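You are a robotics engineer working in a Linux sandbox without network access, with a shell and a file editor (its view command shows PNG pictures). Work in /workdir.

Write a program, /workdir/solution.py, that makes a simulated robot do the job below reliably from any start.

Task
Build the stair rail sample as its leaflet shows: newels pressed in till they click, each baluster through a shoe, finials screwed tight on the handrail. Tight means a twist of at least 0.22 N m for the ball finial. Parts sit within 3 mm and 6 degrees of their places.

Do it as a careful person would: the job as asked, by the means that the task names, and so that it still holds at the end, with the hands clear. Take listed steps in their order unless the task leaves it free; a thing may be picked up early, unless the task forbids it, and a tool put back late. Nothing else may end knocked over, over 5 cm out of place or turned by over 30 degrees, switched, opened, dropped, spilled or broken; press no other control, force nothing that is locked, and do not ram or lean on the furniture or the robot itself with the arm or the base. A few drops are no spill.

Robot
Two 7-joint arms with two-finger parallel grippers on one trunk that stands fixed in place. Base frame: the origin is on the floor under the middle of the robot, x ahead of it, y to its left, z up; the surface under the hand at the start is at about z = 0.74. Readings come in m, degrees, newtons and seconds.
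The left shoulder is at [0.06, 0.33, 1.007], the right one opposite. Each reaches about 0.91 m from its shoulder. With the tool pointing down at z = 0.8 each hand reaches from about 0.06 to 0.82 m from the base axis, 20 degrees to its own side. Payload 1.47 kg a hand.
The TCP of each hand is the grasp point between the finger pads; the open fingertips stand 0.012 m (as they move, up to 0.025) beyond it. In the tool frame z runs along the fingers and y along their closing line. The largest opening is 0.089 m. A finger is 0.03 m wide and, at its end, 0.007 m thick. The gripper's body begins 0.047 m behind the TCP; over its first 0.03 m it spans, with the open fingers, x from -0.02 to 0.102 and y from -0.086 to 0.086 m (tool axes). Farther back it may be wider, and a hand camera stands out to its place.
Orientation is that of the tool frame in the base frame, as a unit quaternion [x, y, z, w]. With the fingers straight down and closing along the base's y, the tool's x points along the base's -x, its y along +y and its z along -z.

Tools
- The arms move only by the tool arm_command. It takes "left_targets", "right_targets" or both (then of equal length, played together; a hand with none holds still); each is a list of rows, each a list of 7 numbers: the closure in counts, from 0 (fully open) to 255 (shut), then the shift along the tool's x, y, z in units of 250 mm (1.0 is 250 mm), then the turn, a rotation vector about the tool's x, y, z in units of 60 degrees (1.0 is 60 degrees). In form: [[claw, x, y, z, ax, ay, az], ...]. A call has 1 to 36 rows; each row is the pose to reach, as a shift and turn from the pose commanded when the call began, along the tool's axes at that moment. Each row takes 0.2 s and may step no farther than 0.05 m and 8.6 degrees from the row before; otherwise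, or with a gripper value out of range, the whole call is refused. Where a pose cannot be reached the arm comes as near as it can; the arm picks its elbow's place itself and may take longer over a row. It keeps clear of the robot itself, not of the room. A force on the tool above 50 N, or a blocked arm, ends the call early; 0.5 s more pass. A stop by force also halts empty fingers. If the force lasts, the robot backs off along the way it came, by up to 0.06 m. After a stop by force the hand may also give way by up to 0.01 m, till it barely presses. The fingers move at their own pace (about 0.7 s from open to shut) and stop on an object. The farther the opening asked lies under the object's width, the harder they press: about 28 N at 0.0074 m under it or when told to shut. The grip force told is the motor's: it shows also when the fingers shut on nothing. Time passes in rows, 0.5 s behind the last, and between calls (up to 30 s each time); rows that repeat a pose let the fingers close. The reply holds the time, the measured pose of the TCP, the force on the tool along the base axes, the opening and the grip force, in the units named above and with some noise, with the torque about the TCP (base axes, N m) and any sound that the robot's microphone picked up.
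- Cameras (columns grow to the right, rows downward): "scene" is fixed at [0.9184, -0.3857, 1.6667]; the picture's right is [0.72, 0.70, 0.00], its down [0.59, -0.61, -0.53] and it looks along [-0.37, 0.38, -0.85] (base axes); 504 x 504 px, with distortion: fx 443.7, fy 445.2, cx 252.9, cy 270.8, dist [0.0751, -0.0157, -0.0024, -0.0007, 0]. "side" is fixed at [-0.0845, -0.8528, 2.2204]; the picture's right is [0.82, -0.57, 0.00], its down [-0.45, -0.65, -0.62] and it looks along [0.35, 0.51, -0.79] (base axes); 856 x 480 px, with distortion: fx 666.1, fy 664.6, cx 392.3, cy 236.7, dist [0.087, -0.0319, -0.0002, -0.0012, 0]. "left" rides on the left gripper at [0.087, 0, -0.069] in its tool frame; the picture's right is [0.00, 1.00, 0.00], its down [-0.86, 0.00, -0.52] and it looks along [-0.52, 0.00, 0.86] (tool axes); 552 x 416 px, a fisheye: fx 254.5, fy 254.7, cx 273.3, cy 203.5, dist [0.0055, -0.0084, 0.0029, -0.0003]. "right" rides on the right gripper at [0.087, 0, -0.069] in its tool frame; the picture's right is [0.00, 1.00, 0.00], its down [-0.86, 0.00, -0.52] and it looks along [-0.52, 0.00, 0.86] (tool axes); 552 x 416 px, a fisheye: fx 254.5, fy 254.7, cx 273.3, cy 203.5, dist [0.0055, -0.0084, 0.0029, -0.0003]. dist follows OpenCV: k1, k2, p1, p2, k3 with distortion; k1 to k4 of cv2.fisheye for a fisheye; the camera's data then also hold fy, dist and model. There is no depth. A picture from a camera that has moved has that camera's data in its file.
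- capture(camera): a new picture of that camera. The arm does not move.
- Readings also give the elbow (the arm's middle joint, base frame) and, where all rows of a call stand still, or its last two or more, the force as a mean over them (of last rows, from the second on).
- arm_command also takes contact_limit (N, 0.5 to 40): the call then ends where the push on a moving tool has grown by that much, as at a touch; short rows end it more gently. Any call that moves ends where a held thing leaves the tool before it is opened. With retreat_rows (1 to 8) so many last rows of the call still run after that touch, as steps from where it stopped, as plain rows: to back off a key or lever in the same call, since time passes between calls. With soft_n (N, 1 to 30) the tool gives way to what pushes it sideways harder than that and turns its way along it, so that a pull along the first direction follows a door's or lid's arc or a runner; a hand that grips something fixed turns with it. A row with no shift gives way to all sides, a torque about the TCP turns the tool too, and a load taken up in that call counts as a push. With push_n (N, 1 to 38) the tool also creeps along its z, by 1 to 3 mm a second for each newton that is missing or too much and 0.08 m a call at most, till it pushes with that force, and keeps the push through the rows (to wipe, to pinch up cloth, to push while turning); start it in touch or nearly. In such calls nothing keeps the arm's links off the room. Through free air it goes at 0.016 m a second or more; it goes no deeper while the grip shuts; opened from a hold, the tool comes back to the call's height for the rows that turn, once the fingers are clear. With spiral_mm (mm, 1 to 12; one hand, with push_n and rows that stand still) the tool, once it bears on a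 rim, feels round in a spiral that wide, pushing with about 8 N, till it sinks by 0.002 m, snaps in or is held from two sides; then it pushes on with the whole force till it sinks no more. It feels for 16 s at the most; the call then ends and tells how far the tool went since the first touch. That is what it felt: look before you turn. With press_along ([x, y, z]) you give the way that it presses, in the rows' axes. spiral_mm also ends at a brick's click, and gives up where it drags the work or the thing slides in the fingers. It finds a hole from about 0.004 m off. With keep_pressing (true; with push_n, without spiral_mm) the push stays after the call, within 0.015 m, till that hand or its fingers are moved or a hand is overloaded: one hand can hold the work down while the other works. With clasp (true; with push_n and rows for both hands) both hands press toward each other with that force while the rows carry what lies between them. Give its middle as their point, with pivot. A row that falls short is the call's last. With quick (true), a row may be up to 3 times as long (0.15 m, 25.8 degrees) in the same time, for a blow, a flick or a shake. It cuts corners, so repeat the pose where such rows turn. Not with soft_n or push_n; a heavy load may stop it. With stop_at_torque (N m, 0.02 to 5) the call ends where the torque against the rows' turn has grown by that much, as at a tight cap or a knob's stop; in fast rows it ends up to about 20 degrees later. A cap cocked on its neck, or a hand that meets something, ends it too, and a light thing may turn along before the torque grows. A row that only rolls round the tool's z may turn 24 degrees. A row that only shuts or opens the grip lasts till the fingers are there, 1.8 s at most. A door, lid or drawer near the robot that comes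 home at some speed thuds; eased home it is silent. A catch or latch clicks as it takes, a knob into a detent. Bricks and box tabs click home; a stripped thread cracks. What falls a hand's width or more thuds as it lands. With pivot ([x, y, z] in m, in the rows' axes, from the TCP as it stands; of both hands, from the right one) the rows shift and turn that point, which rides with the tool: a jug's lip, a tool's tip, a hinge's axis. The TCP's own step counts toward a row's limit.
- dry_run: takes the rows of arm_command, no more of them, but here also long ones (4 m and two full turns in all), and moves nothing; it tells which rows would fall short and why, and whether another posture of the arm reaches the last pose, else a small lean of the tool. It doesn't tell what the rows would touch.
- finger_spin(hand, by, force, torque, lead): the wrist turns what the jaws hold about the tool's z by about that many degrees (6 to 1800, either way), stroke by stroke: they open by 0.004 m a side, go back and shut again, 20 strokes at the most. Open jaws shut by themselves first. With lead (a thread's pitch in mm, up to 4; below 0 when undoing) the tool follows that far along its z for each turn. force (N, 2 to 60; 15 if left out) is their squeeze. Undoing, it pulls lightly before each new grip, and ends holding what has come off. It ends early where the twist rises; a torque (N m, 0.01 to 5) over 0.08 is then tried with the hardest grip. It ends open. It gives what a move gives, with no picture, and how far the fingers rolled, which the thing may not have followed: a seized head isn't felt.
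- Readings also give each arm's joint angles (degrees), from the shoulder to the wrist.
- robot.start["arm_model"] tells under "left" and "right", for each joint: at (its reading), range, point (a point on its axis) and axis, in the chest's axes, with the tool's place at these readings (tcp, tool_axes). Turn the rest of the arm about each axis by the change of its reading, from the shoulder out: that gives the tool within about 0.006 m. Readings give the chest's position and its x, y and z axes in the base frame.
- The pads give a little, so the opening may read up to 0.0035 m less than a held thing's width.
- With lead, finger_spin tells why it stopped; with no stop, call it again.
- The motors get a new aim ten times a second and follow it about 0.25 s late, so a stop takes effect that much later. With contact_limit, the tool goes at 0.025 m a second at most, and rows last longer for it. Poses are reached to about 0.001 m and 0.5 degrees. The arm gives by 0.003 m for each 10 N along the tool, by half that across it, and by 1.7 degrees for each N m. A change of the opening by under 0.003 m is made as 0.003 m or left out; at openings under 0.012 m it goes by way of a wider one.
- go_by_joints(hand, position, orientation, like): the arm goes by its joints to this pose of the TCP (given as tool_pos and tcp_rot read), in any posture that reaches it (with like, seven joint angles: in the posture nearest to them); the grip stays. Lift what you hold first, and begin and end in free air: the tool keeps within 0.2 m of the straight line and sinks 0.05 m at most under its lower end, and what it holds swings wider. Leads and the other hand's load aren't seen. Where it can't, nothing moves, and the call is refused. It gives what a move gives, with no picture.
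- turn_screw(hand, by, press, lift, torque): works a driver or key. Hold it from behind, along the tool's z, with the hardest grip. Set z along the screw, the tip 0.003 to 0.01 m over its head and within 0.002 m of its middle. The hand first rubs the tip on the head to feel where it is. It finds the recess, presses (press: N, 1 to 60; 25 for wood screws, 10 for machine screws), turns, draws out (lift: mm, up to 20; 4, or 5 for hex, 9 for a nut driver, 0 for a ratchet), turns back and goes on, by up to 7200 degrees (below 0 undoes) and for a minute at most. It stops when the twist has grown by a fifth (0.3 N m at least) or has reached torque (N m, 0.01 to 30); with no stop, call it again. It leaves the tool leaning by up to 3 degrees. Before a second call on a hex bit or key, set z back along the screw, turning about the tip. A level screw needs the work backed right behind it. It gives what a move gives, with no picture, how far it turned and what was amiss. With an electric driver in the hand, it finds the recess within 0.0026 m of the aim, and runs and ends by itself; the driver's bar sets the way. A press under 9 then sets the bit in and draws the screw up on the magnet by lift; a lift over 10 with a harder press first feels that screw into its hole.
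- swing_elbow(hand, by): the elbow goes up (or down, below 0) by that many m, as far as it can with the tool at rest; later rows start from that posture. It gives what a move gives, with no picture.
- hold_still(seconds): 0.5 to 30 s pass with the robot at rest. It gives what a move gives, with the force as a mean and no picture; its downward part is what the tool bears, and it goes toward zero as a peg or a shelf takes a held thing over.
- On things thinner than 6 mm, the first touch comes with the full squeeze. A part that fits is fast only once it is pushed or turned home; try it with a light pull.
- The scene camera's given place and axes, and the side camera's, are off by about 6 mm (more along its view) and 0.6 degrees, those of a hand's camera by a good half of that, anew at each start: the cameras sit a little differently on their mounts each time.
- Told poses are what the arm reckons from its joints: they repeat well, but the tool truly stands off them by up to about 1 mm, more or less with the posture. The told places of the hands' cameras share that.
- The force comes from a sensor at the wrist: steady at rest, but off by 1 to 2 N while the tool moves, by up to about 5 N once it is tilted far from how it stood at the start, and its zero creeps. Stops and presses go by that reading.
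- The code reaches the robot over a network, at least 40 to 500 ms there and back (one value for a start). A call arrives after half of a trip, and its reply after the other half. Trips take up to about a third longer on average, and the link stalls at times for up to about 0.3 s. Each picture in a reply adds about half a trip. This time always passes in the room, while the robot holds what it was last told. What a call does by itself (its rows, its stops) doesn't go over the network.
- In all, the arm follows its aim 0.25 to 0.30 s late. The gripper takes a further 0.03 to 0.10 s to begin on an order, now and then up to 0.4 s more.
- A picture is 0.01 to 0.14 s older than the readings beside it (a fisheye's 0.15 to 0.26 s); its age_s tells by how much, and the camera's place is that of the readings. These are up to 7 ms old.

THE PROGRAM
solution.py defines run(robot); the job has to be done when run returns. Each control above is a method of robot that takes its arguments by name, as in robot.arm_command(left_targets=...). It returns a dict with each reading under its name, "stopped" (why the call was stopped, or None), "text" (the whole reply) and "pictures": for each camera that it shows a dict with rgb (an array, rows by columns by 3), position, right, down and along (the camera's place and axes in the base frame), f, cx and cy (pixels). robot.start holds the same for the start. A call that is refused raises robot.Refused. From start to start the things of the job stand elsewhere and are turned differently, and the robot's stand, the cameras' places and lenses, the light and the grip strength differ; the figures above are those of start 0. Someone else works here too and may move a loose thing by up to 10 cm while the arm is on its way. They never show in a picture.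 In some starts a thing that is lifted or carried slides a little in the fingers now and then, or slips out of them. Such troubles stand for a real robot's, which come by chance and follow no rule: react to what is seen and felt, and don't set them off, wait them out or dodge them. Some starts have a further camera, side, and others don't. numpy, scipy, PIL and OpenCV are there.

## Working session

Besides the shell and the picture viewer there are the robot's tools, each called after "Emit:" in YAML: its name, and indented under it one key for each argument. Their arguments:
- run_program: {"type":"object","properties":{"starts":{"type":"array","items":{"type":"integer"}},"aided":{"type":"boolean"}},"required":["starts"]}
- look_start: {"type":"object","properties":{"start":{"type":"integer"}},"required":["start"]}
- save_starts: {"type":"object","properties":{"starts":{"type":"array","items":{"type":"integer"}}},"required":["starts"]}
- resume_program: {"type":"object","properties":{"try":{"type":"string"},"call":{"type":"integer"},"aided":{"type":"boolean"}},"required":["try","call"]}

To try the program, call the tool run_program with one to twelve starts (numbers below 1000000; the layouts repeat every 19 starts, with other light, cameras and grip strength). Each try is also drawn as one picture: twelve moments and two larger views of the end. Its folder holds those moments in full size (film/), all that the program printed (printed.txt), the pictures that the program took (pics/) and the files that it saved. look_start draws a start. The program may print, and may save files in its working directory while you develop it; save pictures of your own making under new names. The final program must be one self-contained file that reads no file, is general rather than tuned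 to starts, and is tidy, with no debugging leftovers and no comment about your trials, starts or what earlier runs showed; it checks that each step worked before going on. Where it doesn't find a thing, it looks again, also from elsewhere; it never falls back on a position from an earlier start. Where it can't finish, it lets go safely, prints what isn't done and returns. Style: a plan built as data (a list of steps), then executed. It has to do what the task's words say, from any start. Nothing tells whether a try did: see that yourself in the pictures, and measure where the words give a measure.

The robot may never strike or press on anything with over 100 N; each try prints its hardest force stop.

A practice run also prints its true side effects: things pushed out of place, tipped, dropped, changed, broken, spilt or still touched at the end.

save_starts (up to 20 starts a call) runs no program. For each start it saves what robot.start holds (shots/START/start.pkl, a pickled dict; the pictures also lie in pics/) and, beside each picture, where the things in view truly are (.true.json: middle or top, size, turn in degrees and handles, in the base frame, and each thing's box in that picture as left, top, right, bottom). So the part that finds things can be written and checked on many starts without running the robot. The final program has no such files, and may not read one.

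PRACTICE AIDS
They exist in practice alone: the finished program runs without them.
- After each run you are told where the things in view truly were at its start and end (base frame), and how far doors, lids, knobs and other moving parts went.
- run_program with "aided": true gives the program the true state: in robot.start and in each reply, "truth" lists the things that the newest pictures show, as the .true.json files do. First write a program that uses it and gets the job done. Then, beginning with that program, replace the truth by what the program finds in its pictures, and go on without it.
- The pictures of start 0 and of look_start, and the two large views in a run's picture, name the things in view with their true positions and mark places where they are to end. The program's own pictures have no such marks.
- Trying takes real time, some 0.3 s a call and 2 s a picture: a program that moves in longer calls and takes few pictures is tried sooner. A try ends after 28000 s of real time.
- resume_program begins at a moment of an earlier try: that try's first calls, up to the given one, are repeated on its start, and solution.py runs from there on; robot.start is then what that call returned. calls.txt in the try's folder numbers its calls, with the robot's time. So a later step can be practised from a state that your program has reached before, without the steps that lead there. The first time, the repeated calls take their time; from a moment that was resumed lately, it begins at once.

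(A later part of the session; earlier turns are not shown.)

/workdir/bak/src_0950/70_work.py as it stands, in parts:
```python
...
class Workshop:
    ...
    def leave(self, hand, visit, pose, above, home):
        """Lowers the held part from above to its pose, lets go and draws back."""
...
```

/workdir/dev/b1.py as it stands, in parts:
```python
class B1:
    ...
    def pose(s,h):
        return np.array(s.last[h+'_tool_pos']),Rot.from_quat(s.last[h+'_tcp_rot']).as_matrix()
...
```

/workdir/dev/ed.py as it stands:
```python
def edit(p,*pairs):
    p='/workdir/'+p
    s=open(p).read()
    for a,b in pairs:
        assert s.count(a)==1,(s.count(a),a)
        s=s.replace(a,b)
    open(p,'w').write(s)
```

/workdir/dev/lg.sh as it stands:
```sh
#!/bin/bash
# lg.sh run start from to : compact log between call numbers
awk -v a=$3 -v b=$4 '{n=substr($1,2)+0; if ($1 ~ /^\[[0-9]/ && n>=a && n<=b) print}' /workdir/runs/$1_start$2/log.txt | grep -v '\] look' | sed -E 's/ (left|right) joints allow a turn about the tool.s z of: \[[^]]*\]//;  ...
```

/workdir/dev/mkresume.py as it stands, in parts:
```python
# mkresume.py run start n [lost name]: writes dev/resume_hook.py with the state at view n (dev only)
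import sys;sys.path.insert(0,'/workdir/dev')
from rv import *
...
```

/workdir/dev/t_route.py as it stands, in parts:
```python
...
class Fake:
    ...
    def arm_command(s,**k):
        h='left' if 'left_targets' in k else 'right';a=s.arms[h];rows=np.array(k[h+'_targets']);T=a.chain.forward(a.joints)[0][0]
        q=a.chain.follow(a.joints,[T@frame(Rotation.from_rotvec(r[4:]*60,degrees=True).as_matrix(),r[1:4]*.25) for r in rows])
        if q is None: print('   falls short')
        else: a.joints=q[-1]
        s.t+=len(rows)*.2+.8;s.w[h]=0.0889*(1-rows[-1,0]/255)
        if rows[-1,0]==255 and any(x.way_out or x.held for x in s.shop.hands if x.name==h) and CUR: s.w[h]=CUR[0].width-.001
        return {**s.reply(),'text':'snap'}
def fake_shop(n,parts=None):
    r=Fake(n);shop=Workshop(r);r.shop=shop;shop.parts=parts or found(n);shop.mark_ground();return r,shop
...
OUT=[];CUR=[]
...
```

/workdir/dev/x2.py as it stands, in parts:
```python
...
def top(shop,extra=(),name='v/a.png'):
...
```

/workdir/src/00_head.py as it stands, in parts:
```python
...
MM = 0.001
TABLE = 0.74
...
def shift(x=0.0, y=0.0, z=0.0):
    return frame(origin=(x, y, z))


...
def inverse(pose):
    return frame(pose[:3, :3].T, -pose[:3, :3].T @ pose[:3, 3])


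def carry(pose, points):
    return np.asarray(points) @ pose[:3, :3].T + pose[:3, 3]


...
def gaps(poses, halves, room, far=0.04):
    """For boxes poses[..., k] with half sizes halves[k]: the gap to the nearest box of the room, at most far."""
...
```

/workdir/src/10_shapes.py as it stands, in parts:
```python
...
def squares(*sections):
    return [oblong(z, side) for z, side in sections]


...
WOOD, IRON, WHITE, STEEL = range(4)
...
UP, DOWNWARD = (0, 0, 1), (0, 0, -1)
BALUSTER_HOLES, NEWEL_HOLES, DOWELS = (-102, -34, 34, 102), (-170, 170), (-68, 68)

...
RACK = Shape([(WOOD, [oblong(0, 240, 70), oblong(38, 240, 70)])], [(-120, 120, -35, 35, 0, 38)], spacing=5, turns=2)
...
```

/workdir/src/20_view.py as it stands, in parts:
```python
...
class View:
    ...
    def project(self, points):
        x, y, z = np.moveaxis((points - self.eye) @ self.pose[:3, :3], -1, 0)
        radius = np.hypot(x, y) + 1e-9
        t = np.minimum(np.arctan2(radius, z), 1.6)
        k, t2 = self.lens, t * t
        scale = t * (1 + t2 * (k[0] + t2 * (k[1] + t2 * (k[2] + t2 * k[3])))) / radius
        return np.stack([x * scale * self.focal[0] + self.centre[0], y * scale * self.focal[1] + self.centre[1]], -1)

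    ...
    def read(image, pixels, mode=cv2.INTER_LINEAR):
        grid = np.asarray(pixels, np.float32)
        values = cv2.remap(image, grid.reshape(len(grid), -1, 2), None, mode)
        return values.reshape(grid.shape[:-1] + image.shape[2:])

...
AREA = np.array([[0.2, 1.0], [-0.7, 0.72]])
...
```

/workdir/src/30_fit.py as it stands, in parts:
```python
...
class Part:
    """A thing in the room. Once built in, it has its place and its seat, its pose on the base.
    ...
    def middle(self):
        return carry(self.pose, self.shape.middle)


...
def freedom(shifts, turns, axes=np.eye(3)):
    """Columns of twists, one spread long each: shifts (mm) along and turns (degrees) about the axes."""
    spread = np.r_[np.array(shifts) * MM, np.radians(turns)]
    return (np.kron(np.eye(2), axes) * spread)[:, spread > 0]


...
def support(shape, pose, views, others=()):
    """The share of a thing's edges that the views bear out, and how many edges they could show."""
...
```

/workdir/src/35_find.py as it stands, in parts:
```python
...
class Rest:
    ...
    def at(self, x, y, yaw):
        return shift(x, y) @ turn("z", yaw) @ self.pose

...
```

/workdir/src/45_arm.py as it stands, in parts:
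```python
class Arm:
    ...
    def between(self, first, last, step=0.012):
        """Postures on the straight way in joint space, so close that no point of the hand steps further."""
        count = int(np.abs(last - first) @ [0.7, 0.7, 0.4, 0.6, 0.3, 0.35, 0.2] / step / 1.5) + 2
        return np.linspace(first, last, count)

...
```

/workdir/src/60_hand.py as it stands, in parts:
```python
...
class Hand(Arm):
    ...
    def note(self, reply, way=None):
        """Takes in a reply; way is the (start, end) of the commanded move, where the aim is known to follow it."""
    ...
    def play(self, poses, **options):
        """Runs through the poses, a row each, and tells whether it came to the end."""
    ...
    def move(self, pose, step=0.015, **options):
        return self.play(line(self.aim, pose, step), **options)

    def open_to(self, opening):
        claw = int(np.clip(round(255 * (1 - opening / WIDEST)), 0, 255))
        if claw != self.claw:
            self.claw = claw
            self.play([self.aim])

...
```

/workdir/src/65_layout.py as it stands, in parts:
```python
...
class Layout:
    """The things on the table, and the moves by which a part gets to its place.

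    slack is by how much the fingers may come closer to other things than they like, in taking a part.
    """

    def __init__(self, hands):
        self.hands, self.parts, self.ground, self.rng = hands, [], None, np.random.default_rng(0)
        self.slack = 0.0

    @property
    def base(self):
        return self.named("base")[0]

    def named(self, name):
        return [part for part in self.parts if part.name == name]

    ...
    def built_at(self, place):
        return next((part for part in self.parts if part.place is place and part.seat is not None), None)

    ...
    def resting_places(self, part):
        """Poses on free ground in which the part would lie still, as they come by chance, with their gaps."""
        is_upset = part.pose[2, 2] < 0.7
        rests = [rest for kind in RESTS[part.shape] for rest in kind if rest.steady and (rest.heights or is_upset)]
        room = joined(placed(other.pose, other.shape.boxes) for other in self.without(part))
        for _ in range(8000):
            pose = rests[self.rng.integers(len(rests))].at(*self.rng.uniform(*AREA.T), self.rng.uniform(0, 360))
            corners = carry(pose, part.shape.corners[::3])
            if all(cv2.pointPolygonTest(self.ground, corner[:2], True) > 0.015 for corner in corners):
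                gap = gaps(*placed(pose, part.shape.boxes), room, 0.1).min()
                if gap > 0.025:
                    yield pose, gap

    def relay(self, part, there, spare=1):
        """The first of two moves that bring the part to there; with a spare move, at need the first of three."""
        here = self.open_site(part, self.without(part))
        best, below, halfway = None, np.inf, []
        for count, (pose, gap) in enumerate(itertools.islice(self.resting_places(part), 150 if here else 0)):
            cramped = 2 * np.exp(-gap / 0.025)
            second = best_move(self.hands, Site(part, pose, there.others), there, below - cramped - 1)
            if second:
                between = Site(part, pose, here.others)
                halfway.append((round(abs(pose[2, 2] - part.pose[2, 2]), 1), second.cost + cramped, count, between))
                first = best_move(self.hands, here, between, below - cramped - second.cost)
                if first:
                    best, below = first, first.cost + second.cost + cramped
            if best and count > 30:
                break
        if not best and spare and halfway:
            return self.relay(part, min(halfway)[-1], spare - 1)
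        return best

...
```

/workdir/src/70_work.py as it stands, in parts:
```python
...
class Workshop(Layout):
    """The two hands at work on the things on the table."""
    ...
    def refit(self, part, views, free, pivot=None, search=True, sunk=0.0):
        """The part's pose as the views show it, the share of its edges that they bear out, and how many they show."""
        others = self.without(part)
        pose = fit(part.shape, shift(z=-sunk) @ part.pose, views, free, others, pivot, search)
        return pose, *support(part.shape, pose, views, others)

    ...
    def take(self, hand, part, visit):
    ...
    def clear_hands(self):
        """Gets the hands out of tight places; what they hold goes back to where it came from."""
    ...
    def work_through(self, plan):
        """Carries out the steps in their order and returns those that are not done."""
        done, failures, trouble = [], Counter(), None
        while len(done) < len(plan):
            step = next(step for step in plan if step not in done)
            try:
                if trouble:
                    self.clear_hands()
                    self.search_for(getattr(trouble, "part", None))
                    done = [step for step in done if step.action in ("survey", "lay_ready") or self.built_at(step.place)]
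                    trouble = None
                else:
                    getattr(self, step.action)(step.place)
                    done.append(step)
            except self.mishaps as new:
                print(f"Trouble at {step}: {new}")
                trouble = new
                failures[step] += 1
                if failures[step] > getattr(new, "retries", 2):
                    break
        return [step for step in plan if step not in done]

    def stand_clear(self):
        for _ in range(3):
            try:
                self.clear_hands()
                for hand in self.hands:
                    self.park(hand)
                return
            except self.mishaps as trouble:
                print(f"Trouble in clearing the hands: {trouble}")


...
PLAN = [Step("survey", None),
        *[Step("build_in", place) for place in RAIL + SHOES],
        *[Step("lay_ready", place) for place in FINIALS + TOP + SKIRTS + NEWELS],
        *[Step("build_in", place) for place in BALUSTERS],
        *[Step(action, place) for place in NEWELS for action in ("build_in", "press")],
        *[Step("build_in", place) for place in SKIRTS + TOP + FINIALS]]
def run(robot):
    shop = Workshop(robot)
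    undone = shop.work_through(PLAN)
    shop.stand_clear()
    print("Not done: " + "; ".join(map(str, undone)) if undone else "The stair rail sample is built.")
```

View /workdir/runs/017_start54/film.png

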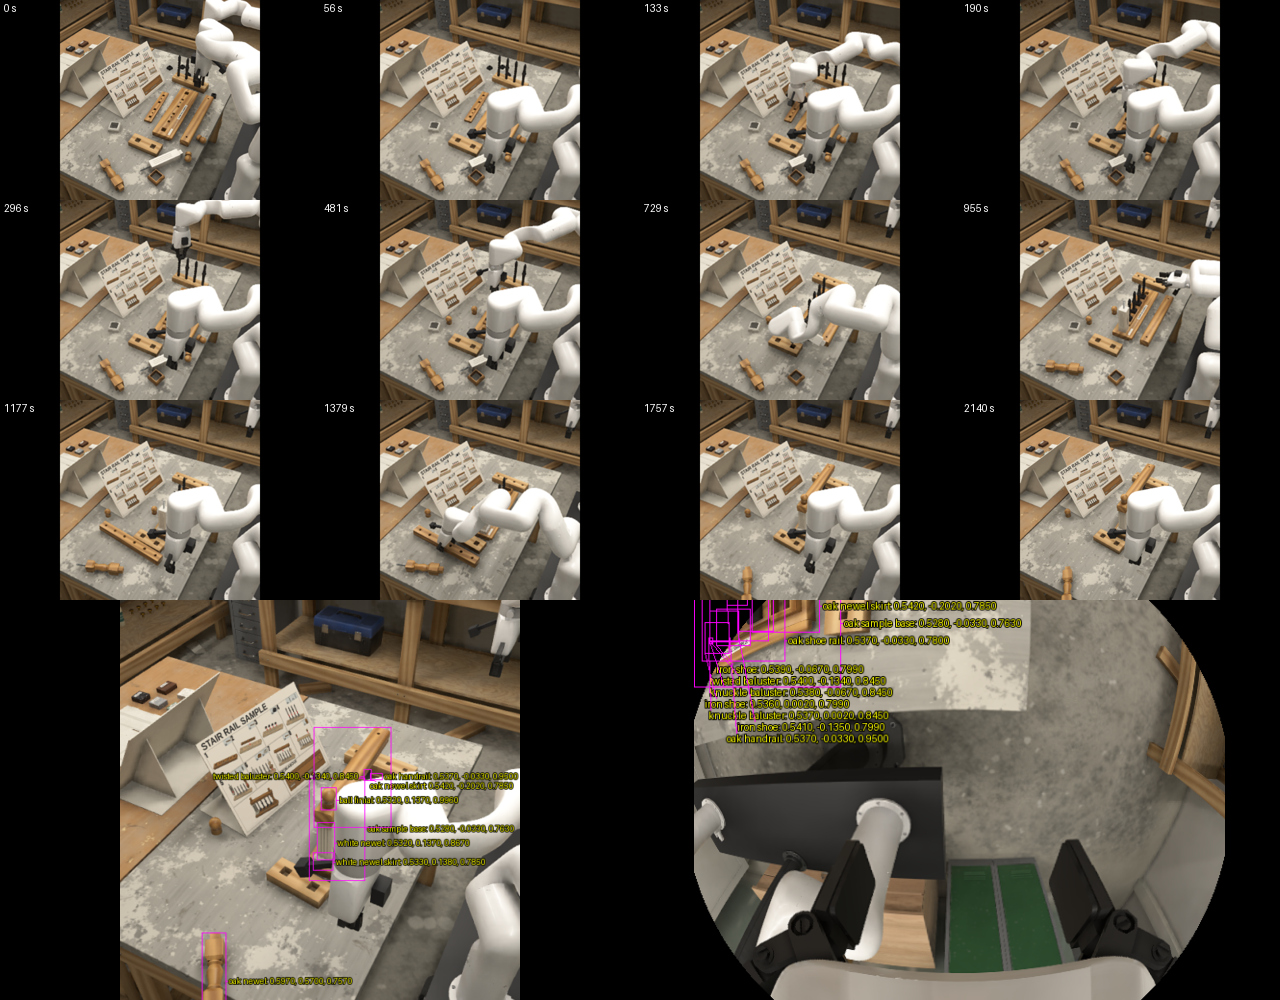

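```bash
cd /workdir; grep -n "####\|TROUBLE\|== \|heard" runs/017_start54/log.txt | cut -c1-200 | head -70
```

```text
1:[0 0s] == clear_hands
2:[0 0s] == search_for handrail
4:[2 1146s] arm l 1r c0 d[0. 0. 0.] a0.0  p [ 631.   311.1 1040.2] F [-0.4, -0.3, 0.2] M [0.06, -0.07, -0.02] w 0.0888  left joints allow a turn about the tool's z of: [110.0, -250.0] heard: thud
40:[45 1210s] == build_in handrail
41:[45 1210s] #### direct_move handrail 0 NONE 0s
42:[45 1210s] #### detour handrail 0 NONE 0s
43:[45 1210s] #### direct_move handrail 0 NONE 0s
44:[45 1210s] #### detour handrail 0 NONE 0s
51:[51 1254s] TROUBLE in build_in the handrail cannot be brought to its place as it lay
52:[51 1254s] == clear_hands
53:[51 1254s] == search_for handrail
92:[98 1327s] == build_in handrail
93:[98 1327s] #### direct_move handrail 0 NONE 0s
94:[98 1327s] #### detour handrail 0 handrail left lean 15 -75 askew 0 w 52/62 cost 2.3 from [663.27 320.07 780.  ] to [520.03 479.88 940.  ] 19s
96:[99 1358s] == take left handrail
111:[115 1384s] == put_down left
118:[119 1390s] == lower left
123:[123 1400s] #### direct_move handrail 0 handrail left lean -80 10 askew 0 w 52/62 cost 2.2 from [520.03 479.88 940.  ] to [536.25 -31.99 930.  ] 2s
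134:[132 1415s] == take left handrail
158:[155 1450s] == lower left
165:[162 1467s] == inspect handrail
167:[162 1467s] == build_in finial
168:[162 1467s] #### direct_move finial -170 finial left lean 0 0 askew 0 w 35/45 cost 1.6 from [653.71  22.05 740.  ] to [530.84 137.48 970.  ] 0s
169:[162 1467s] == take left finial
189:[177 1490s] == lower left
192:[179 1497s] == screw left
199:[186 1662s] == inspect finial
201:[186 1662s] == build_in finial
202:[186 1662s] #### direct_move finial 170 NONE 0s
203:[186 1662s] #### detour finial 170 NONE 1s
204:[186 1662s] #### direct_move finial 170 NONE 0s
205:[186 1662s] #### detour finial 170 NONE 1s
207:[187 1667s] TROUBLE in build_in the finial cannot be brought to its place as it lay
208:[187 1667s] == clear_hands
209:[187 1667s] == search_for finial
244:[231 1732s] == build_in finial
245:[231 1732s] #### direct_move finial 170 NONE 0s
246:[231 1732s] #### detour finial 170 NONE 1s
247:[231 1732s] #### direct_move finial 170 NONE 0s
248:[231 1732s] #### detour finial 170 NONE 1s
251:[233 1758s] TROUBLE in build_in the finial cannot be brought to its place as it lay
252:[233 1758s] == clear_hands
253:[233 1758s] == search_for finial
291:[281 1827s] == build_in finial
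292:[281 1827s] #### direct_move finial 170 NONE 0s
293:[281 1827s] #### detour finial 170 NONE 1s
294:[281 1827s] #### direct_move finial 170 NONE 0s
295:[281 1827s] #### detour finial 170 NONE 1s
298:[283 1853s] TROUBLE in build_in the finial cannot be brought to its place as it lay
299:[283 1853s] == clear_hands
300:[283 1853s] == search_for finial
336:[328 1922s] == build_in finial
337:[328 1922s] #### direct_move finial 170 NONE 0s
338:[328 1922s] #### detour finial 170 NONE 1s
339:[328 1922s] #### direct_move finial 170 NONE 0s
340:[328 1922s] #### detour finial 170 NONE 1s
343:[330 1944s] TROUBLE in build_in the finial cannot be brought to its place as it lay
344:[330 1944s] == clear_hands
345:[330 1944s] == search_for finial
384:[379 2020s] == build_in finial
385:[379 2020s] #### direct_move finial 170 NONE 0s
386:[379 2020s] #### detour finial 170 NONE 1s
387:[379 2020s] #### direct_move finial 170 NONE 0s
388:[379 2020s] #### detour finial 170 NONE 1s
391:[381 2046s] TROUBLE in build_in the finial cannot be brought to its place as it lay
392:[381 2046s] == clear_hands
393:[381 2046s] == search_for finial
431:[429 2116s] == build_in finial
432:[429 2116s] #### direct_move finial 170 NONE 0s
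433:[429 2116s] #### detour finial 170 NONE 1s
```

```bash
cd /workdir; export OMP_NUM_THREADS=1 OPENBLAS_NUM_THREADS=1; cp -r src bak/src_2345; (python3 dev/t_route.py 0 1 2 3 4 5 6 7 8 9 > /tmp/a.txt 2>&1 &); (python3 dev/t_route.py 10 11 12 13 14 15 16 17 18 > /tmp/b.txt 2>&1 &); sleep 3; awk 'length>120 {print FILENAME": "FNR": "$0}' src/*.py; sed -n 95,170p src/20_view.py; bash dev/lg.sh 017 54 112 135 200
```

```text
src/10_shapes.py: 157:     return Shape([(material, squares((0, 59), (17.5, 59), (26, 49.5)))], walls, hollow=squares((0, 43.5), (26, 43.5)), turns=4)
src/10_shapes.py: 179: HALF_RAIL = [(23, 0), (25.8, 19), *[(17.3 + 8.5 * np.cos(t), 31.5 + 8.5 * np.sin(t)) for t in np.radians(range(0, 91, 18))]]
src/30_fit.py: 33:         gripped = (np.abs(carry(inverse(view.tool), points)[:, 1]) < view.opening / 2 + 0.002) & (shape.stuff[keep] != IRON)
src/35_find.py: 146:         holes = [part.pose @ shift(x * MM, 0, 6 * MM) for part in known if part.shape is RACK for x in (-90, -30, 30, 90)]
src/35_find.py: 152:                 yield support(shape, pose, views, known)[0] * (1.1 if leaning else 1.25), Part(name, shape, pose, leaning)
src/35_find.py: 181:     spots = carry(pose, np.array([[(x + beside, 0, 40 * is_upright) for beside in (0, 17)] for x in BALUSTER_HOLES]) * MM)
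src/40_chain.py: 49:         seeds = np.tile([[0, 0.1, 0, 1.6, twist, bend, 0] for twist, bend in ((0, 1.2), (0, -0.8), (1.4, 1), (-1.4, 1))],
src/60_hand.py: 70:             self.note(self.robot.arm_command(**{self.name + "_targets": rows.tolist()}, **options), (self.aim, some[-1]))
src/70_work.py: 145:         slid = [self.refit(part, [view], freedom((4, 0.3, 4), (0, 5, 0), axes), pivot, sunk=sunk) for sunk in (0, 0.012)]
src/70_work.py: 393:                     done = [step for step in done if step.action in ("survey", "lay_ready") or self.built_at(step.place)]

def table_matches(views, reach):
    """Spots of the table's grain found in two views each: (view, view, ray, ray), rays in camera axes."""
    grid, half, grains, usable = table_grid(MM), 12, [], []
    for view in views:
        pixels = view.project(grid)
        tones = view.read(view.tones, pixels, cv2.INTER_CUBIC)
        rays = unit(grid - view.eye)
        bare = (stuff_of(cv2.GaussianBlur(tones, (0, 0), 1.5))[..., :2].sum(-1) < 0.15) & (rays[..., 2] < -0.6)
        bare &= (rays @ view.pose[:3, 2] > 0.55) & view.shows(pixels)
        usable.append(cv2.erode(bare.astype(np.uint8), np.ones((2 * half + 5,) * 2, np.uint8), borderValue=0))
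        light = np.log(np.maximum(tones[..., 0], 0.05))
        grains.append(cv2.GaussianBlur(light, (0, 0), 1) - cv2.GaussianBlur(light, (0, 0), 6))
    found, wide = [], half + reach
    for i, j in itertools.combinations(range(len(views)), 2):
        both = np.pad((usable[i] & usable[j])[wide:-wide, wide:-wide], wide)
        spots = cv2.goodFeaturesToTrack(grains[i], 40, 0.02, 18, mask=both, blockSize=11) if both.any() else None
        for v, u in ([] if spots is None else spots.reshape(-1, 2).astype(int)):
            offset = peak_offset(cv2.matchTemplate(grains[j][u - wide:u + wide + 1, v - wide:v + wide + 1],
                                                   grains[i][u - half:u + half + 1, v - half:v + half + 1],
                                                   cv2.TM_CCOEFF_NORMED))
            if offset is not None:
                found.append((i, j, carry(inverse(views[i].pose), grid[u, v]),
                              carry(inverse(views[j].pose), grid[u, v] + np.r_[offset, 0] * MM)))
    return found


def peak_offset(match):
    """Where a clear peak of a correlation lies from its middle, or None."""
    a, b = np.unravel_index(match.argmax(), match.shape)
    if match[a, b] < 0.75 or min(a, b) < 1 or max(a, b) > len(match) - 2:
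        return None
    m = match[a - 1:a + 2, b - 1:b + 2].astype(float)
    mixed = (m[2, 2] + m[0, 0] - m[2, 0] - m[0, 2]) / 4
    curve = np.array([[m[2, 1] + m[0, 1] - 2 * m[1, 1], mixed], [mixed, m[1, 2] + m[1, 0] - 2 * m[1, 1]]])
    if np.linalg.eigvalsh(curve).max() > -0.02:
        return None
    return np.array([a, b]) - len(match) // 2 - np.linalg.solve(curve, [m[2, 1] - m[0, 1], m[1, 2] - m[1, 0]]) / 2


def calibrate(views):
    """The camera's mount error that makes all views agree on the table."""
    told, spread = np.array([view.told for view in views]), np.repeat([0.004, 0.008], 3)
    error = np.zeros(6)
    for reach in (16, 5):
        matches = table_matches(views, reach)
        if len(matches) < 60:
            break
        first, second, rays_first, rays_second = (np.array(column) for column in zip(*matches))

        def residuals(scaled):
            poses = told @ nudged(np.eye(4), scaled * spread, np.zeros(3))
            spots = []
            for index, rays in ((first, rays_first), (second, rays_second)):
                eye, way = poses[index, :3, 3], np.einsum("nij,nj->ni", poses[index, :3, :3], rays)
                spots.append(eye[:, :2] + way[:, :2] * ((TABLE - eye[:, 2]) / way[:, 2])[:, None])
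            return np.r_[(spots[0] - spots[1]).ravel() / 0.0003, scaled]

        for loss in ("soft_l1", "cauchy"):
            error = least_squares(residuals, error, loss=loss).x
        for view in views:
            view.place(nudged(np.eye(4), error * spread, np.zeros(3)))
    return nudged(np.eye(4), error * spread, np.zeros(3))

[112 1381s] arm l 1r c255 d[0. 0. 0.] a0.0 p [660.7 320.1 771.3] F [0.4, -0.2, 0.2] M [0.04, -0.11, -0.01] w 0.052 
[114 1382s] fit handrail moved [0.52 0.03 -0.31] 0.0deg share 0.60/144 vs truth [-0.62 -0.52 0.75] yaw -0.2 tilt 180.0/180
[115 1384s] arm l 3r c255 d[6.5 0.28 -24.14] a0.0 p [660.9 319.3 795.4] F [-0.3, -0.5, -5.3] M [0.09, -0.04, 0.0] w 0.052 
[115 1384s] == put_down left
[116 1388s] go_ l dJ3 J[-31 7 -9 106 40 85 37] p [507. 498.6 1019.6] F [0.3, -0.2, -5.0] M [0.08, 0.07, -0.03] w 0.052 
[117 1389s] go_ l dJ3 J[-42 10 -3 128 79 80 43] p [527.7 472.6 967.4] F [-0.4, -0.3, -5.1] M [0.08, 0.05, 0.05] w 0.052 
[119 1390s] fit handrail moved [0.19 -0.36 -1.12] 0.0deg share 0.52/144 vs truth [-1.49 1.69 1.32] yaw -3.8 tilt 89.8/90
[119 1390s] fit handrail moved [0.31 -0.5 -2.03] 0.0deg share 0.55/147 vs truth [-1.36 1.54 0.41] yaw -14.3 tilt 89.9/90
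[119 1390s] fit handrail moved [0.22 -0.4 -2.43] 0.0deg share 0.55/147 vs truth [-1.46 1.64 0.01] yaw -19.1 tilt 89.9/90
[119 1390s] == lower left
[120 1392s] arm l 1r c255 d[0.17 -0.28 -0.63] a0.3 p [527.6 472.4 967.4] F [-0.3, -0.2, -5.0] M [0.08, 0.06, 0.05] w 0.052 
[121 1396s] arm l 14r c255 d[26.42 0.05 7.19] a0.0 {'contact_limit': 3} p [527. 471.6 945.9] F [0.0, -0.6, -3.1] M [0.14, 0.01, 0.05] w 0.052 STOP touch@14
[122 1397s] arm l 1r c77 d[0. 0. 0.] a0.0 p [526.8 472.6 945.8] F [-0.1, -0.3, 0.2] M [0.04, 0.01, 0.03] w 0.0616 
[123 1400s] arm l 7r c77 d[0. 0. -70.] a0.0 p [480.8 522.9 964.2] F [-0.3, -0.4, 0.1] M [0.01, -0.01, 0.03] w 0.0616 
[123 1400s] #### direct_move handrail 0 handrail left lean -80 10 askew 0 w 52/62 cost 2.2 from [520.03 479.88 940. ] to [536.25 -31.99 930. ] 2s
[124 1404s] go_ l dJ0 J[-49 -2 -10 135 68 91 44] p [427.3 498.3 1003.1] F [-0.1, -0.3, 0.0] M [0.01, 0.0, 0.01] w 0.0616 
[125 1405s] go_ l dJ0 J[-27 -28 -11 134 37 102 12] p [330.6 344.1 1078.3] F [-0.1, -0.1, 0.3] M [0.04, 0.0, -0.03] w 0.0616 
[126 1408s] go_ l dJ1 J[23 7 -1 102 0 72 -66] p [532.9 137.8 1008.3] F [-0.1, 0.1, -0.4] M [0.01, -0.01, -0.02] w 0.0616 
[129 1412s] go_ l dJ2 J[38 18 2 89 21 58 -56] p [500.7 -127.4 1042.4] F [-0.3, -0.4, 0.3] M [0.07, -0.04, 0.0] w 0.0616 
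[130 1414s] go_ l dJ2 J[39 32 3 74 20 58 -55] p [541.7 -172. 1004. ] F [-0.1, -0.4, 0.0] M [0.07, 0.0, -0.02] w 0.0616 
[132 1415s] fit base moved [-0.18 -0.46 0. ] 0.1deg share 0.67/520 vs truth [-1.93 0.28 0.5 ] yaw -0.2 tilt 0.0/0
[132 1415s] fit white newel moved [-0. 0.01 0. ] 0.3deg share 0.54/265 vs truth [-1.01 0.81 -0.5 ] yaw -0.4 tilt 0.0/0
[132 1415s] fit oak newel moved [1.65 -0.9 0. ] 1.4deg share 0.21/145 vs truth [11.11 -340.14 -0.5 ] yaw -1.7 tilt 0.0/0
[132 1415s] == take left handrail
[133 1417s] go_ l dJ1 J[28 26 1 77 12 70 -54] p [594.5 -19.4 1020.7] F [-0.2, -0.3, 0.3] M [0.08, -0.03, 0.02] w 0.0616 
[134 1419s] go_ l dJ0 J[0 27 -1 84 -18 86 -44] p [588.3 408. 941.5] F [-0.2, -0.3, 0.0] M [0.05, -0.05, -0.04] w 0.0616 
```

```bash
cd /workdir; cat > /tmp/e.py <<'EOF'
import sys;sys.path.insert(0,'/workdir/dev')
from ed import edit
edit('src/10_shapes.py',
("""(26, 49.5)))], walls, hollow=squares((0, 43.5), (26, 43.5)), turns=4)""",
"""(26, 49.5)))], walls,
                 hollow=squares((0, 43.5), (26, 43.5)), turns=4)"""),
("""HALF_RAIL = [(23, 0), (25.8, 19), *[(17.3""","""HALF_RAIL = [(23, 0), (25.8, 19),
             *[(17.3"""))
edit('src/30_fit.py',
("""        gripped = (np.abs(carry(inverse(view.tool), points)[:, 1]) < view.opening / 2 + 0.002) & (shape.stuff[keep] != IRON)
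""","""        gripped = np.abs(carry(inverse(view.tool), points)[:, 1]) < view.opening / 2 + 0.002
        gripped &= shape.stuff[keep] != IRON
"""))
edit('src/35_find.py',
("""for part in known if part.shape is RACK for x in (-90, -30, 30, 90)]""","""for part in known if part.shape is RACK for x in RACK_HOLES]"""),
("""                yield support(shape, pose, views, known)[0] * (1.1 if leaning else 1.25), Part(name, shape, pose, leaning)
""","""                likely = 1.1 if leaning else 1.25
                yield support(shape, pose, views, known)[0] * likely, Part(name, shape, pose, leaning)
"""),
("""    spots = carry(pose, np.array([[(x + beside, 0, 40 * is_upright) for beside in (0, 17)] for x in BALUSTER_HOLES]) * MM)
    has_holes = np.median([np.diff(view.read(view.tones, view.project(spots))[..., 0])
""","""    spots = np.array([[(x + beside, 0, 40 * is_upright) for beside in (0, 17)] for x in BALUSTER_HOLES]) * MM
    has_holes = np.median([np.diff(view.read(view.tones, view.project(carry(pose, spots)))[..., 0])
"""))
edit('src/10_shapes.py',
("""BALUSTER_HOLES, NEWEL_HOLES, DOWELS = (-102, -34, 34, 102), (-170, 170), (-68, 68)""",
"""BALUSTER_HOLES, NEWEL_HOLES, DOWELS, RACK_HOLES = (-102, -34, 34, 102), (-170, 170), (-68, 68), (-90, -30, 30, 90)"""))
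edit('src/40_chain.py',
("""        seeds = np.tile([[0, 0.1, 0, 1.6, twist, bend, 0] for twist, bend in ((0, 1.2), (0, -0.8), (1.4, 1), (-1.4, 1))],
                        (len(poses), 1, 1))
""","""        seeds = [[0, 0.1, 0, 1.6, twist, bend, 0] for twist, bend in ((0, 1.2), (0, -0.8), (1.4, 1), (-1.4, 1))]
        seeds = np.tile(seeds, (len(poses), 1, 1))
"""))
edit('src/60_hand.py',
("""            self.note(self.robot.arm_command(**{self.name + "_targets": rows.tolist()}, **options), (self.aim, some[-1]))
""","""            reply = self.robot.arm_command(**{self.name + "_targets": rows.tolist()}, **options)
            self.note(reply, (self.aim, some[-1]))
"""))
edit('src/70_work.py',
("""        slid = [self.refit(part, [view], freedom((4, 0.3, 4), (0, 5, 0), axes), pivot, sunk=sunk) for sunk in (0, 0.012)]
""","""        slid = [self.refit(part, [view], freedom((4, 0.3, 4), (0, 5, 0), axes), pivot, sunk=sunk)
                for sunk in (0, 0.012)]
"""),
("""                    done = [step for step in done if step.action in ("survey", "lay_ready") or self.built_at(step.place)]
""","""                    done = [step for step in done
                            if step.action in ("survey", "lay_ready") or self.built_at(step.place)]
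"""),
("""    def stand_clear(self):
        for _ in range(3):
            try:
                self.clear_hands()
""",'''    def set_down_here(self, hand):
        """Lowers what the hand holds straight down till it bears on something, and lets go of it there."""
        drop = carry(hand.held.pose, hand.held.shape.corners)[:, 2].min() - TABLE
        hand.way_out = [hand.aim]
        hand.move(shift(z=-drop) @ hand.aim, 0.004, contact_limit=4)
        hand.held = None
        hand.open_to(hand.origin.opening)

    def stand_clear(self):
        """Empties and parks the hands; what cannot be taken back to where it came from is set down on the spot."""
        for attempt in range(4):
            try:
                for hand in self.hands:
                    if hand.held and attempt > 1:
                        self.set_down_here(hand)
                self.clear_hands()
'''),
("""    undone = shop.work_through(PLAN)
    shop.stand_clear()
""","""    try:
        undone = shop.work_through(PLAN)
    finally:
        shop.stand_clear()
"""))
EOF
python3 /tmp/e.py; awk 'length>120 {print FILENAME": "FNR": "$0}' src/*.py; sleep 500; cat /tmp/a.txt /tmp/b.txt | cut -c1-400
```

```text
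0 sim 741 cpu 71 ssh*:r50,50A30(4.8) ffi*:l-18,70(2.9) ffi*:l43,-45(4.5)
1 sim 711 cpu 63 ffi*:l-23,65(2.8) ffi*:l-33,55(3.1)
2 sim 710 cpu 75 ffi*:l58,-30(3.0) ffi*:r-28,60(2.7)
3 sim 743 cpu 108 ffi*:l-33,55(2.6 10s) ffi*:l12,12(2.4 37s) ffi*:r43,-45(2.9 11s)
4 sim 713 cpu 59 ffi*:l-23,65(3.1) ffi*:r53,-35(2.9)
5 sim 713 cpu 83 ffi*:r-18,70(3.0 16s) ffi*:r-38,50(2.8 11s)
6 sim 714 cpu 64 ffi*:l-23,65(3.6 11s) ffi*:l-33,55(2.7)
```

```bash
cd /workdir; for d in runs/01[1-6]_start*; do t=$(grep -h "Trouble" $d/printed.txt | grep -v "let fall\|crowded" | sed -E 's/Trouble at //; s/ at -?[0-9]+ mm//' | cut -c1-70 | uniq -c | head -3 | tr -s ' ' | tr '\n' '|'); [ -n "$t" ] && echo "${d:5} $t => $(tail -1 $d/printed.txt | cut -c1-20)"; done; ls -d runs/01[1-6]_start* | wc -l; sleep 300; cat /tmp/a.txt /tmp/b.txt | cut -c1-300
```

```text
011_start1  1 build in handrail: the handrail is not where it was| => The stair rail sampl
011_start14  1 build in shoe rail: the shoe rail is not where it was| 1 build in shoe: the shoe slipped out of the fingers| 6 build in knuckle baluster: the knuckle baluster is not where it was| => Not done: build in k
011_start2  1 build in shoe: the shoe is not where it was| => The stair rail sampl
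011_start3  1 build in shoe: the shoe is not where it was| 5 build in shoe: there is no way to bring a shoe| => Not done: build in s
011_start5  6 build in knuckle baluster: the knuckle baluster is not where it was| => Not done: build in k
011_start6  1 lay ready finial: the left hand did not get through: stopped (left han| => The stair rail sampl
011_start7  1 lay ready finial: the finial is not where it was| 6 build in handrail: the handrail is not where it was| => Not done: build in h
013_start19  6 build in shoe rail: the shoe rail does not go in| => Not done: build in s
013_start22  1 build in shoe: the shoe slipped out of the fingers| => The stair rail sampl
013_start24  1 build in handrail: the handrail slipped out of the fingers| 5 build in handrail: there is no way to bring a handrail| => Not done: build in h
013_start27  6 build in handrail: there is no way to bring a handrail| => Not done: build in h
013_start31  1 build in shoe: the shoe is not where it was| => The stair rail sampl
013_start37  1 build in shoe: the shoe is not where it was| => The stair rail sampl
015_start38  1 build in twisted baluster: the twisted baluster does not go in| 5 build in twisted baluster: there is no way to bring a twisted baluster| => Not done: build in t
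015_start39  1 lay ready finial: the finial is not where it was| => The stair rail sampl
015_start46  1 build in white skirt: the white skirt is not where it was| => The stair rail sampl
015_start47  1 build in oak skirt: the oak skirt is not where it was| => The stair rail sampl
015_start49  1 build in shoe: the shoe slipped out of the fingers| => The stair rail sampl
016_start50  1 build in shoe: the shoe is not where it was| => The stair rail sampl
016_start51  1 lay ready white newel: the white newel slipped out of the fingers| 5 lay ready white newel: no clear way for the left hand| 3 Trouble in clearing the hands: no clear way for the left hand| => Not done: lay ready 
016_start52  2 press white newel: the left hand did not get through: None| 5 build in white skirt: no white skirt is to be seen| => Not done: build in w
016_start53  1 build in shoe: the shoe is not where it was| => The stair rail sampl
016_start54  1 build in handrail: the handrail slipped out of the fingers| 2 build in handrail: the handrail does not go in| 1 build in handrail: the handrail is not where it was| => Not done: build in h
016_start55  1 build in shoe: the shoe is not where it was| 2 lay ready finial: the finial is not where it was| => The stair rail sampl
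016_start56  1 build in shoe: the shoe is not where it was| => The stair rail sampl
016_start57  1 build in shoe: the shoe is not where it was| 5 build in white newel: no white newel is to be seen| => Not done: build in w
016_start58  1 build in shoe: the shoe slipped out of the fingers| 1 build in shoe: the shoe cannot be brought to its place as it lay| 1 build in shoe: the shoe is not where it was| => The stair rail sampl
016_start59  1 build in finial: the finial cannot be brought to its place as it lay| => The stair rail sampl
016_start60  1 build in shoe: the shoe is not where it was| => The stair rail sampl
64
0 sim 741 cpu 71 ssh*:r50,50A30(4.8) ffi*:l-18,70(2.9) ffi*:l43,-45(4.5)
1 sim 711 cpu 63 ffi*:l-23,65(2.8) ffi*:l-33,55(3.1)
2 sim 710 cpu 75 ffi*:l58,-30(3.0) ffi*:r-28,60(2.7)
3 sim 743 cpu 108 ffi*:l-33,55(2.6 10s) ffi*:l12,12(2.4 37s) ffi*:r43,-45(2.9 11s)
4 sim 713 cpu 59 ffi*:l-23,65(3.1) ffi*:r53,-35(2.9)
5 sim 713 cpu 83 ffi*:r-18,70(3.0 16s) ffi*:r-38,50(2.8 11s)
6 sim 714 cpu 64 ffi*:l-23,65(3.6 11s) ffi*:l-33,55(2.7)
7 sim 715 cpu 70 ffi*:l-28,60(3.4) ffi*:r-18,70(3.6 11s)
8 sim 743 cpu 69 ssh*:r40,40A-15(3.9) ffi*:l-13,75(3.3) ffi*:l53,-35(3.8)
9 sim 731 cpu 69 ffi*:l-28,60(3.1) ffi*:r-38,50(2.5 12s)
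10 sim 1097 cpu 712 ffi*:l-28,60(3.1) ffi*:l-10,20(5.5 35s) ffi*:r2,2(4.7 37s) ffi*:r2,2(5.0 31s) ffi*:r2,2(4.8 54s) ffi*:r10,-20(4.9 48s) ffi*:r-20,10(4.8 49s) ffi*:r10,10(4.7 33s) ffi*:r2,2(4.7 42s) ffi*:r2,2(4.9 42s) ffi*:r2,2(4.8 42s) ffi*:r2,2(5.2 42s) ffi*:r-10,-10(4.8 27s) ffi*:r-10,-10(5.5 3
11 sim 734 cpu 81 ffi*:l48,-40(2.8 12s) ffi*:r43,-45(2.8 13s)
```

```bash
cd /workdir; export OMP_NUM_THREADS=1 OPENBLAS_NUM_THREADS=1; grep "^10 " /tmp/b.txt; cat dev/x2.py; cat > /tmp/t.py <<'EOF'
import sys;sys.path.insert(0,'/workdir/dev')
from x2 import *
r,shop=fake_shop(10);cv2.imwrite('v/a.png',top(shop))
for p in shop.named('finial'): print(p.pose.round(3))
EOF
python3 /tmp/t.py
```

```text
10 sim 1097 cpu 712 ffi*:l-28,60(3.1) ffi*:l-10,20(5.5 35s) ffi*:r2,2(4.7 37s) ffi*:r2,2(5.0 31s) ffi*:r2,2(4.8 54s) ffi*:r10,-20(4.9 48s) ffi*:r-20,10(4.8 49s) ffi*:r10,10(4.7 33s) ffi*:r2,2(4.7 42s) ffi*:r2,2(4.9 42s) ffi*:r2,2(4.8 42s) ffi*:r2,2(5.2 42s) ffi*:r-10,-10(4.8 27s) ffi*:r-10,-10(5.5 38s) ffi*:r-30,2(4.8 42s) ffi*:r2,2(4.6 46s) ffi*:r2,2(4.9 28s) FAIL[build in finial at 170 mm: the finial cannot be brought to its place as it lay]
import sys;sys.path.insert(0,'/workdir/dev')
from t_route import *
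def top(shop,extra=(),name='v/a.png'):
    im=np.full((900,1300,3),255,np.uint8);P=lambda p:np.stack([650-p[...,1]*900,950-p[...,0]*900],-1).astype(np.int32)
    for p in shop.parts:
        for T,h in zip(*placed(p.pose,p.shape.boxes)):
            c=carry(T,np.array(list(itertools.product((-1,1),repeat=3)))*h);cv2.polylines(im,[cv2.convexHull(P(c))],True,(0,0,0),1)
        cv2.putText(im,p.name,tuple(P(p.middle).tolist()),0,.4,(0,0,255),1)
    for h in shop.hands: cv2.circle(im,tuple(P(h.chain.shoulder).tolist()),8,(255,0,0),-1)
    if shop.ground is not None: cv2.polylines(im,[P(shop.ground[:,0])],True,(0,200,0),1)
    return im
if __name__=='__main__':
  ims=[]
  for n,x in ((0,.82),(8,.85)):
    r,shop=fake_shop(n);shop.mark_ground();ims.append(top(shop)[:,500:])
    for p in shop.named('shoe'):
        if p.pose[0,3]<x: continue
        here=Site(p.shape,p.pose,shop.without(p));h=shop.hands[1];R=here.reach(h)
        for key in R:
            tools=here.tools(key);op=0.042
            j,a=h.chain.solve(tools,np.tile(R[key][0],(len(tools),1)),limits=Chain.EASY)
            f,b=hand_gaps(tools,op,here.close);lg=h.link_gaps(j,here.around)
            ok=f>0.0014
            if ok.any(): print(n,key,lean(tools[0]),np.degrees(j[0]).round(),'body',b[ok].max().round(4),'link',lg[ok].max().round(4))
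  cv2.imwrite('v/a.png',np.hstack(ims))
[[ 0.029 -0.56   0.828  0.415]
 [ 0.02   0.828  0.56   0.314]
 [-0.999  0.     0.035  0.757]
 [ 0.     0.     0.     1.   ]]
[[-0.029 -0.576 -0.817  0.755]
 [ 0.02  -0.817  0.576  0.25 ]
 [-0.999  0.     0.035  0.757]
 [ 0.     0.     0.     1.   ]]
```

View /workdir/v/a.png

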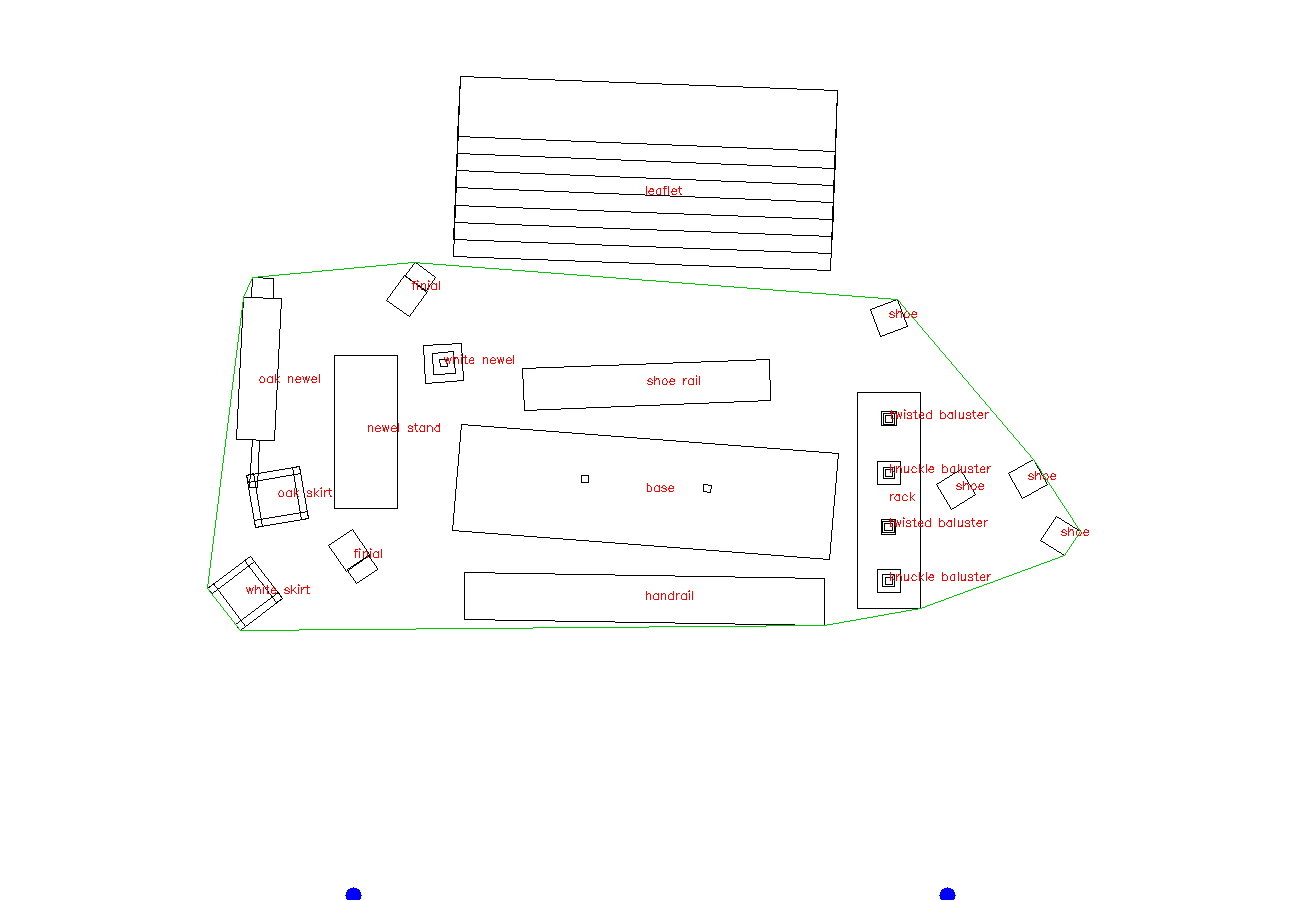

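```bash
cd /workdir; export OMP_NUM_THREADS=1 OPENBLAS_NUM_THREADS=1; cat > /tmp/e.py <<'EOF'
import sys;sys.path.insert(0,'/workdir/dev')
from ed import edit
edit('src/65_layout.py',
('''        """Poses on free ground in which the part would lie still, as they come by chance, with their gaps."""''',
'''        """Poses on free ground in which the part would lie still, with their gaps: planned ones, then chance ones."""'''),
("""        for _ in range(8000):
            pose = rests[self.rng.integers(len(rests))].at(*self.rng.uniform(*AREA.T), self.rng.uniform(0, 360))
""","""        by_chance = (rests[k].at(*self.rng.uniform(*AREA.T), self.rng.uniform(0, 360))
                     for k in self.rng.integers(len(rests), size=8000))
        for pose in itertools.chain(self.stopovers[part], by_chance):
"""),
("""            return self.relay(part, min(halfway)[-1], spare - 1)
""","""            between = min(halfway)[-1]
            self.stopovers[part].append(between.pose)
            return self.relay(part, between, spare - 1)
"""),
("""        self.slack = 0.0

""","""        self.slack, self.stopovers = 0.0, defaultdict(list)

"""),
("""    slack is by how much the fingers may come closer to other things than they like, in taking a part.
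""","""    slack is by how much the fingers may come closer to other things than they like, in taking a part.
    stopovers are the poses by way of which a part was meant to go on.
"""))
EOF
python3 /tmp/e.py; cat > /tmp/t.py <<'EOF'
import sys;sys.path.insert(0,'/workdir/dev')
from x2 import *
_d=Workshop.detour
def d(s,place):
    m=_d(s,place)
    if m: print(OUT[-1],m.part.middle.round(3),'->',m.leave.pose[:3,3].round(3),m.leave.pose[2,2].round(1),'w',m.take.width,[p[:3,3].round(2) for p in s.stopovers[m.part]],flush=True)
    return m
Workshop.detour=d
for a in sys.argv[1:]:
    n,seed=map(int,a.split(':'));r,shop=fake_shop(n);shop.rng=np.random.default_rng(seed);play(r,shop,a)
EOF
timeout 560 python3 /tmp/t.py 10:0 10:1 10:2; cat /tmp/b.txt | tail -8 | cut -c1-200
```

```text
ffi*:l-28,60(3.1) [0.437 0.329 0.757] -> [0.668 0.056 0.74 ] 1.0 w 0.035 []
ffi*:l-10,20(5.4 28s) [0.734 0.265 0.757] -> [ 0.619 -0.167  0.757] 0.0 w 0.052000000000000005 [array([ 0.65, -0.11,  0.74])]
ffi*:r2,2(5.0 36s) [ 0.63  -0.143  0.757] -> [ 0.484 -0.357  0.757] 0.0 w 0.052000000000000005 [array([ 0.65, -0.11,  0.74]), array([ 0.65, -0.11,  0.74])]
ffi*:r-10,-10(4.8 38s) [ 0.492 -0.382  0.757] -> [ 0.505 -0.393  0.757] 0.0 w 0.052000000000000005 [array([ 0.65, -0.11,  0.74]), array([ 0.65, -0.11,  0.74]), array([ 0.65, -0.11,  0.74])]
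ffi*:r10,-20(5.3 40s) [ 0.483 -0.406  0.757] -> [ 0.465 -0.426  0.757] 0.0 w 0.052000000000000005 [array([ 0.65, -0.11,  0.74]), array([ 0.65, -0.11,  0.74]), array([ 0.65, -0.11,  0.74]), array([ 0.66, -0.11,  0.74])]
ffi*:r-33,55(2.6) [ 0.489 -0.416  0.757] -> [ 0.656 -0.111  0.74 ] 1.0 w 0.035 [array([ 0.65, -0.11,  0.74]), array([ 0.65, -0.11,  0.74]), array([ 0.65, -0.11,  0.74]), array([ 0.66, -0.11,  0.74])]
10:0 sim 834 cpu 221 ffi*:l-28,60(3.1) ffi*:l-10,20(5.4 28s) ffi*:r2,2(5.0 36s) ffi*:r-10,-10(4.8 38s) ffi*:r10,-20(5.3 40s) ffi*:r-33,55(2.6)
ffi*:l-23,65(2.8) [0.437 0.329 0.757] -> [0.691 0.118 0.74 ] 1.0 w 0.035 []
ffi*:l-10,20(5.5 37s) [0.734 0.265 0.757] -> [ 0.65  -0.104  0.757] 0.0 w 0.052000000000000005 [array([ 0.65, -0.12,  0.74])]
ffi*:r2,2(4.5 49s) [ 0.639 -0.081  0.757] -> [ 0.643 -0.147  0.757] 0.0 w 0.052000000000000005 [array([ 0.65, -0.12,  0.74]), array([ 0.65, -0.12,  0.74])]
ffi*:r2,2(4.7 38s) [ 0.644 -0.122  0.757] -> [ 0.611 -0.074  0.757] 0.0 w 0.052000000000000005 [array([ 0.65, -0.12,  0.74]), array([ 0.65, -0.12,  0.74]), array([ 0.65, -0.12,  0.74])]
ffi*:r2,2(4.7 38s) [ 0.633 -0.061  0.757] -> [ 0.602 -0.121  0.757] 0.0 w 0.052000000000000005 [array([ 0.65, -0.12,  0.74]), array([ 0.65, -0.12,  0.74]), array([ 0.65, -0.12,  0.74]), array([ 0.65, -0.12,  0.74])]
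ffi*:r2,2(4.6 47s) [ 0.61  -0.096  0.757] -> [0.648 0.022 0.757] 0.0 w 0.052000000000000005 [array([ 0.65, -0.12,  0.74]), array([ 0.65, -0.12,  0.74]), array([ 0.65, -0.12,  0.74]), array([ 0.65, -0.12,  0.74]), array([ 0.65, -0.12,  0.74])]
ffi*:r2,2(4.6 48s) [0.635 0.044 0.757] -> [ 0.683 -0.149  0.757] 0.0 w 0.052000000000000005 [array([ 0.65, -0.12,  0.74]), array([ 0.65, -0.12,  0.74]), array([ 0.65, -0.12,  0.74]), array([ 0.65, -0.12,  0.74]), array([ 0.65, -0.12,  0.74]), array([ 0.65, -0.12,  0.74])]
ffi*:r2,2(4.9 48s) [ 0.662 -0.133  0.757] -> [ 0.492 -0.386  0.757] 0.0 w 0.052000000000000005 [array([ 0.65, -0.12,  0.74]), array([ 0.65, -0.12,  0.74]), array([ 0.65, -0.12,  0.74]), array([ 0.65, -0.12,  0.74]), array([ 0.65, -0.12,  0.74]), array([ 0.65, -0.12,  0.74]), array([ 0.66, -0.13,  0.74])]
11 sim 734 cpu 81 ffi*:l48,-40(2.8 12s) ffi*:r43,-45(2.8 13s)
12 sim 798 cpu 101 ffi*:l-28,60(2.8) ffi*:l-23,65(2.7) wne*:l55,55(5.5 15s) NO-oak newel 15s one*:l35,35(2.7) one*:l-10,-10(1.7)
13 sim 772 cpu 92 ffi*:l-2,-2(2.5 28s) ffi*:l-28,60(3.3) ffi*:l-33,55(3.0) NO-white newel 1s wne*:l25,25(2.5)
14 sim 734 cpu 88 ffi*:l-23,65(3.6) ffi*:r43,-45(3.3 14s)
15 sim 750 cpu 146 ffi*:l2,2(1.6 57s) ffi*:l-23,65(2.8 13s) ffi*:r-28,60(2.6 14s)
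16 sim 706 cpu 55 ffi*:r-18,70(3.6) ffi*:r48,-40(2.9 11s)
17 sim 705 cpu 77 ffi*:l-38,50(2.6) ffi*:r-33,55(2.7 17s)
18 sim 724 cpu 73 ffi*:l-28,60(2.7) ffi*:l-38,50(2.8 10s)
```

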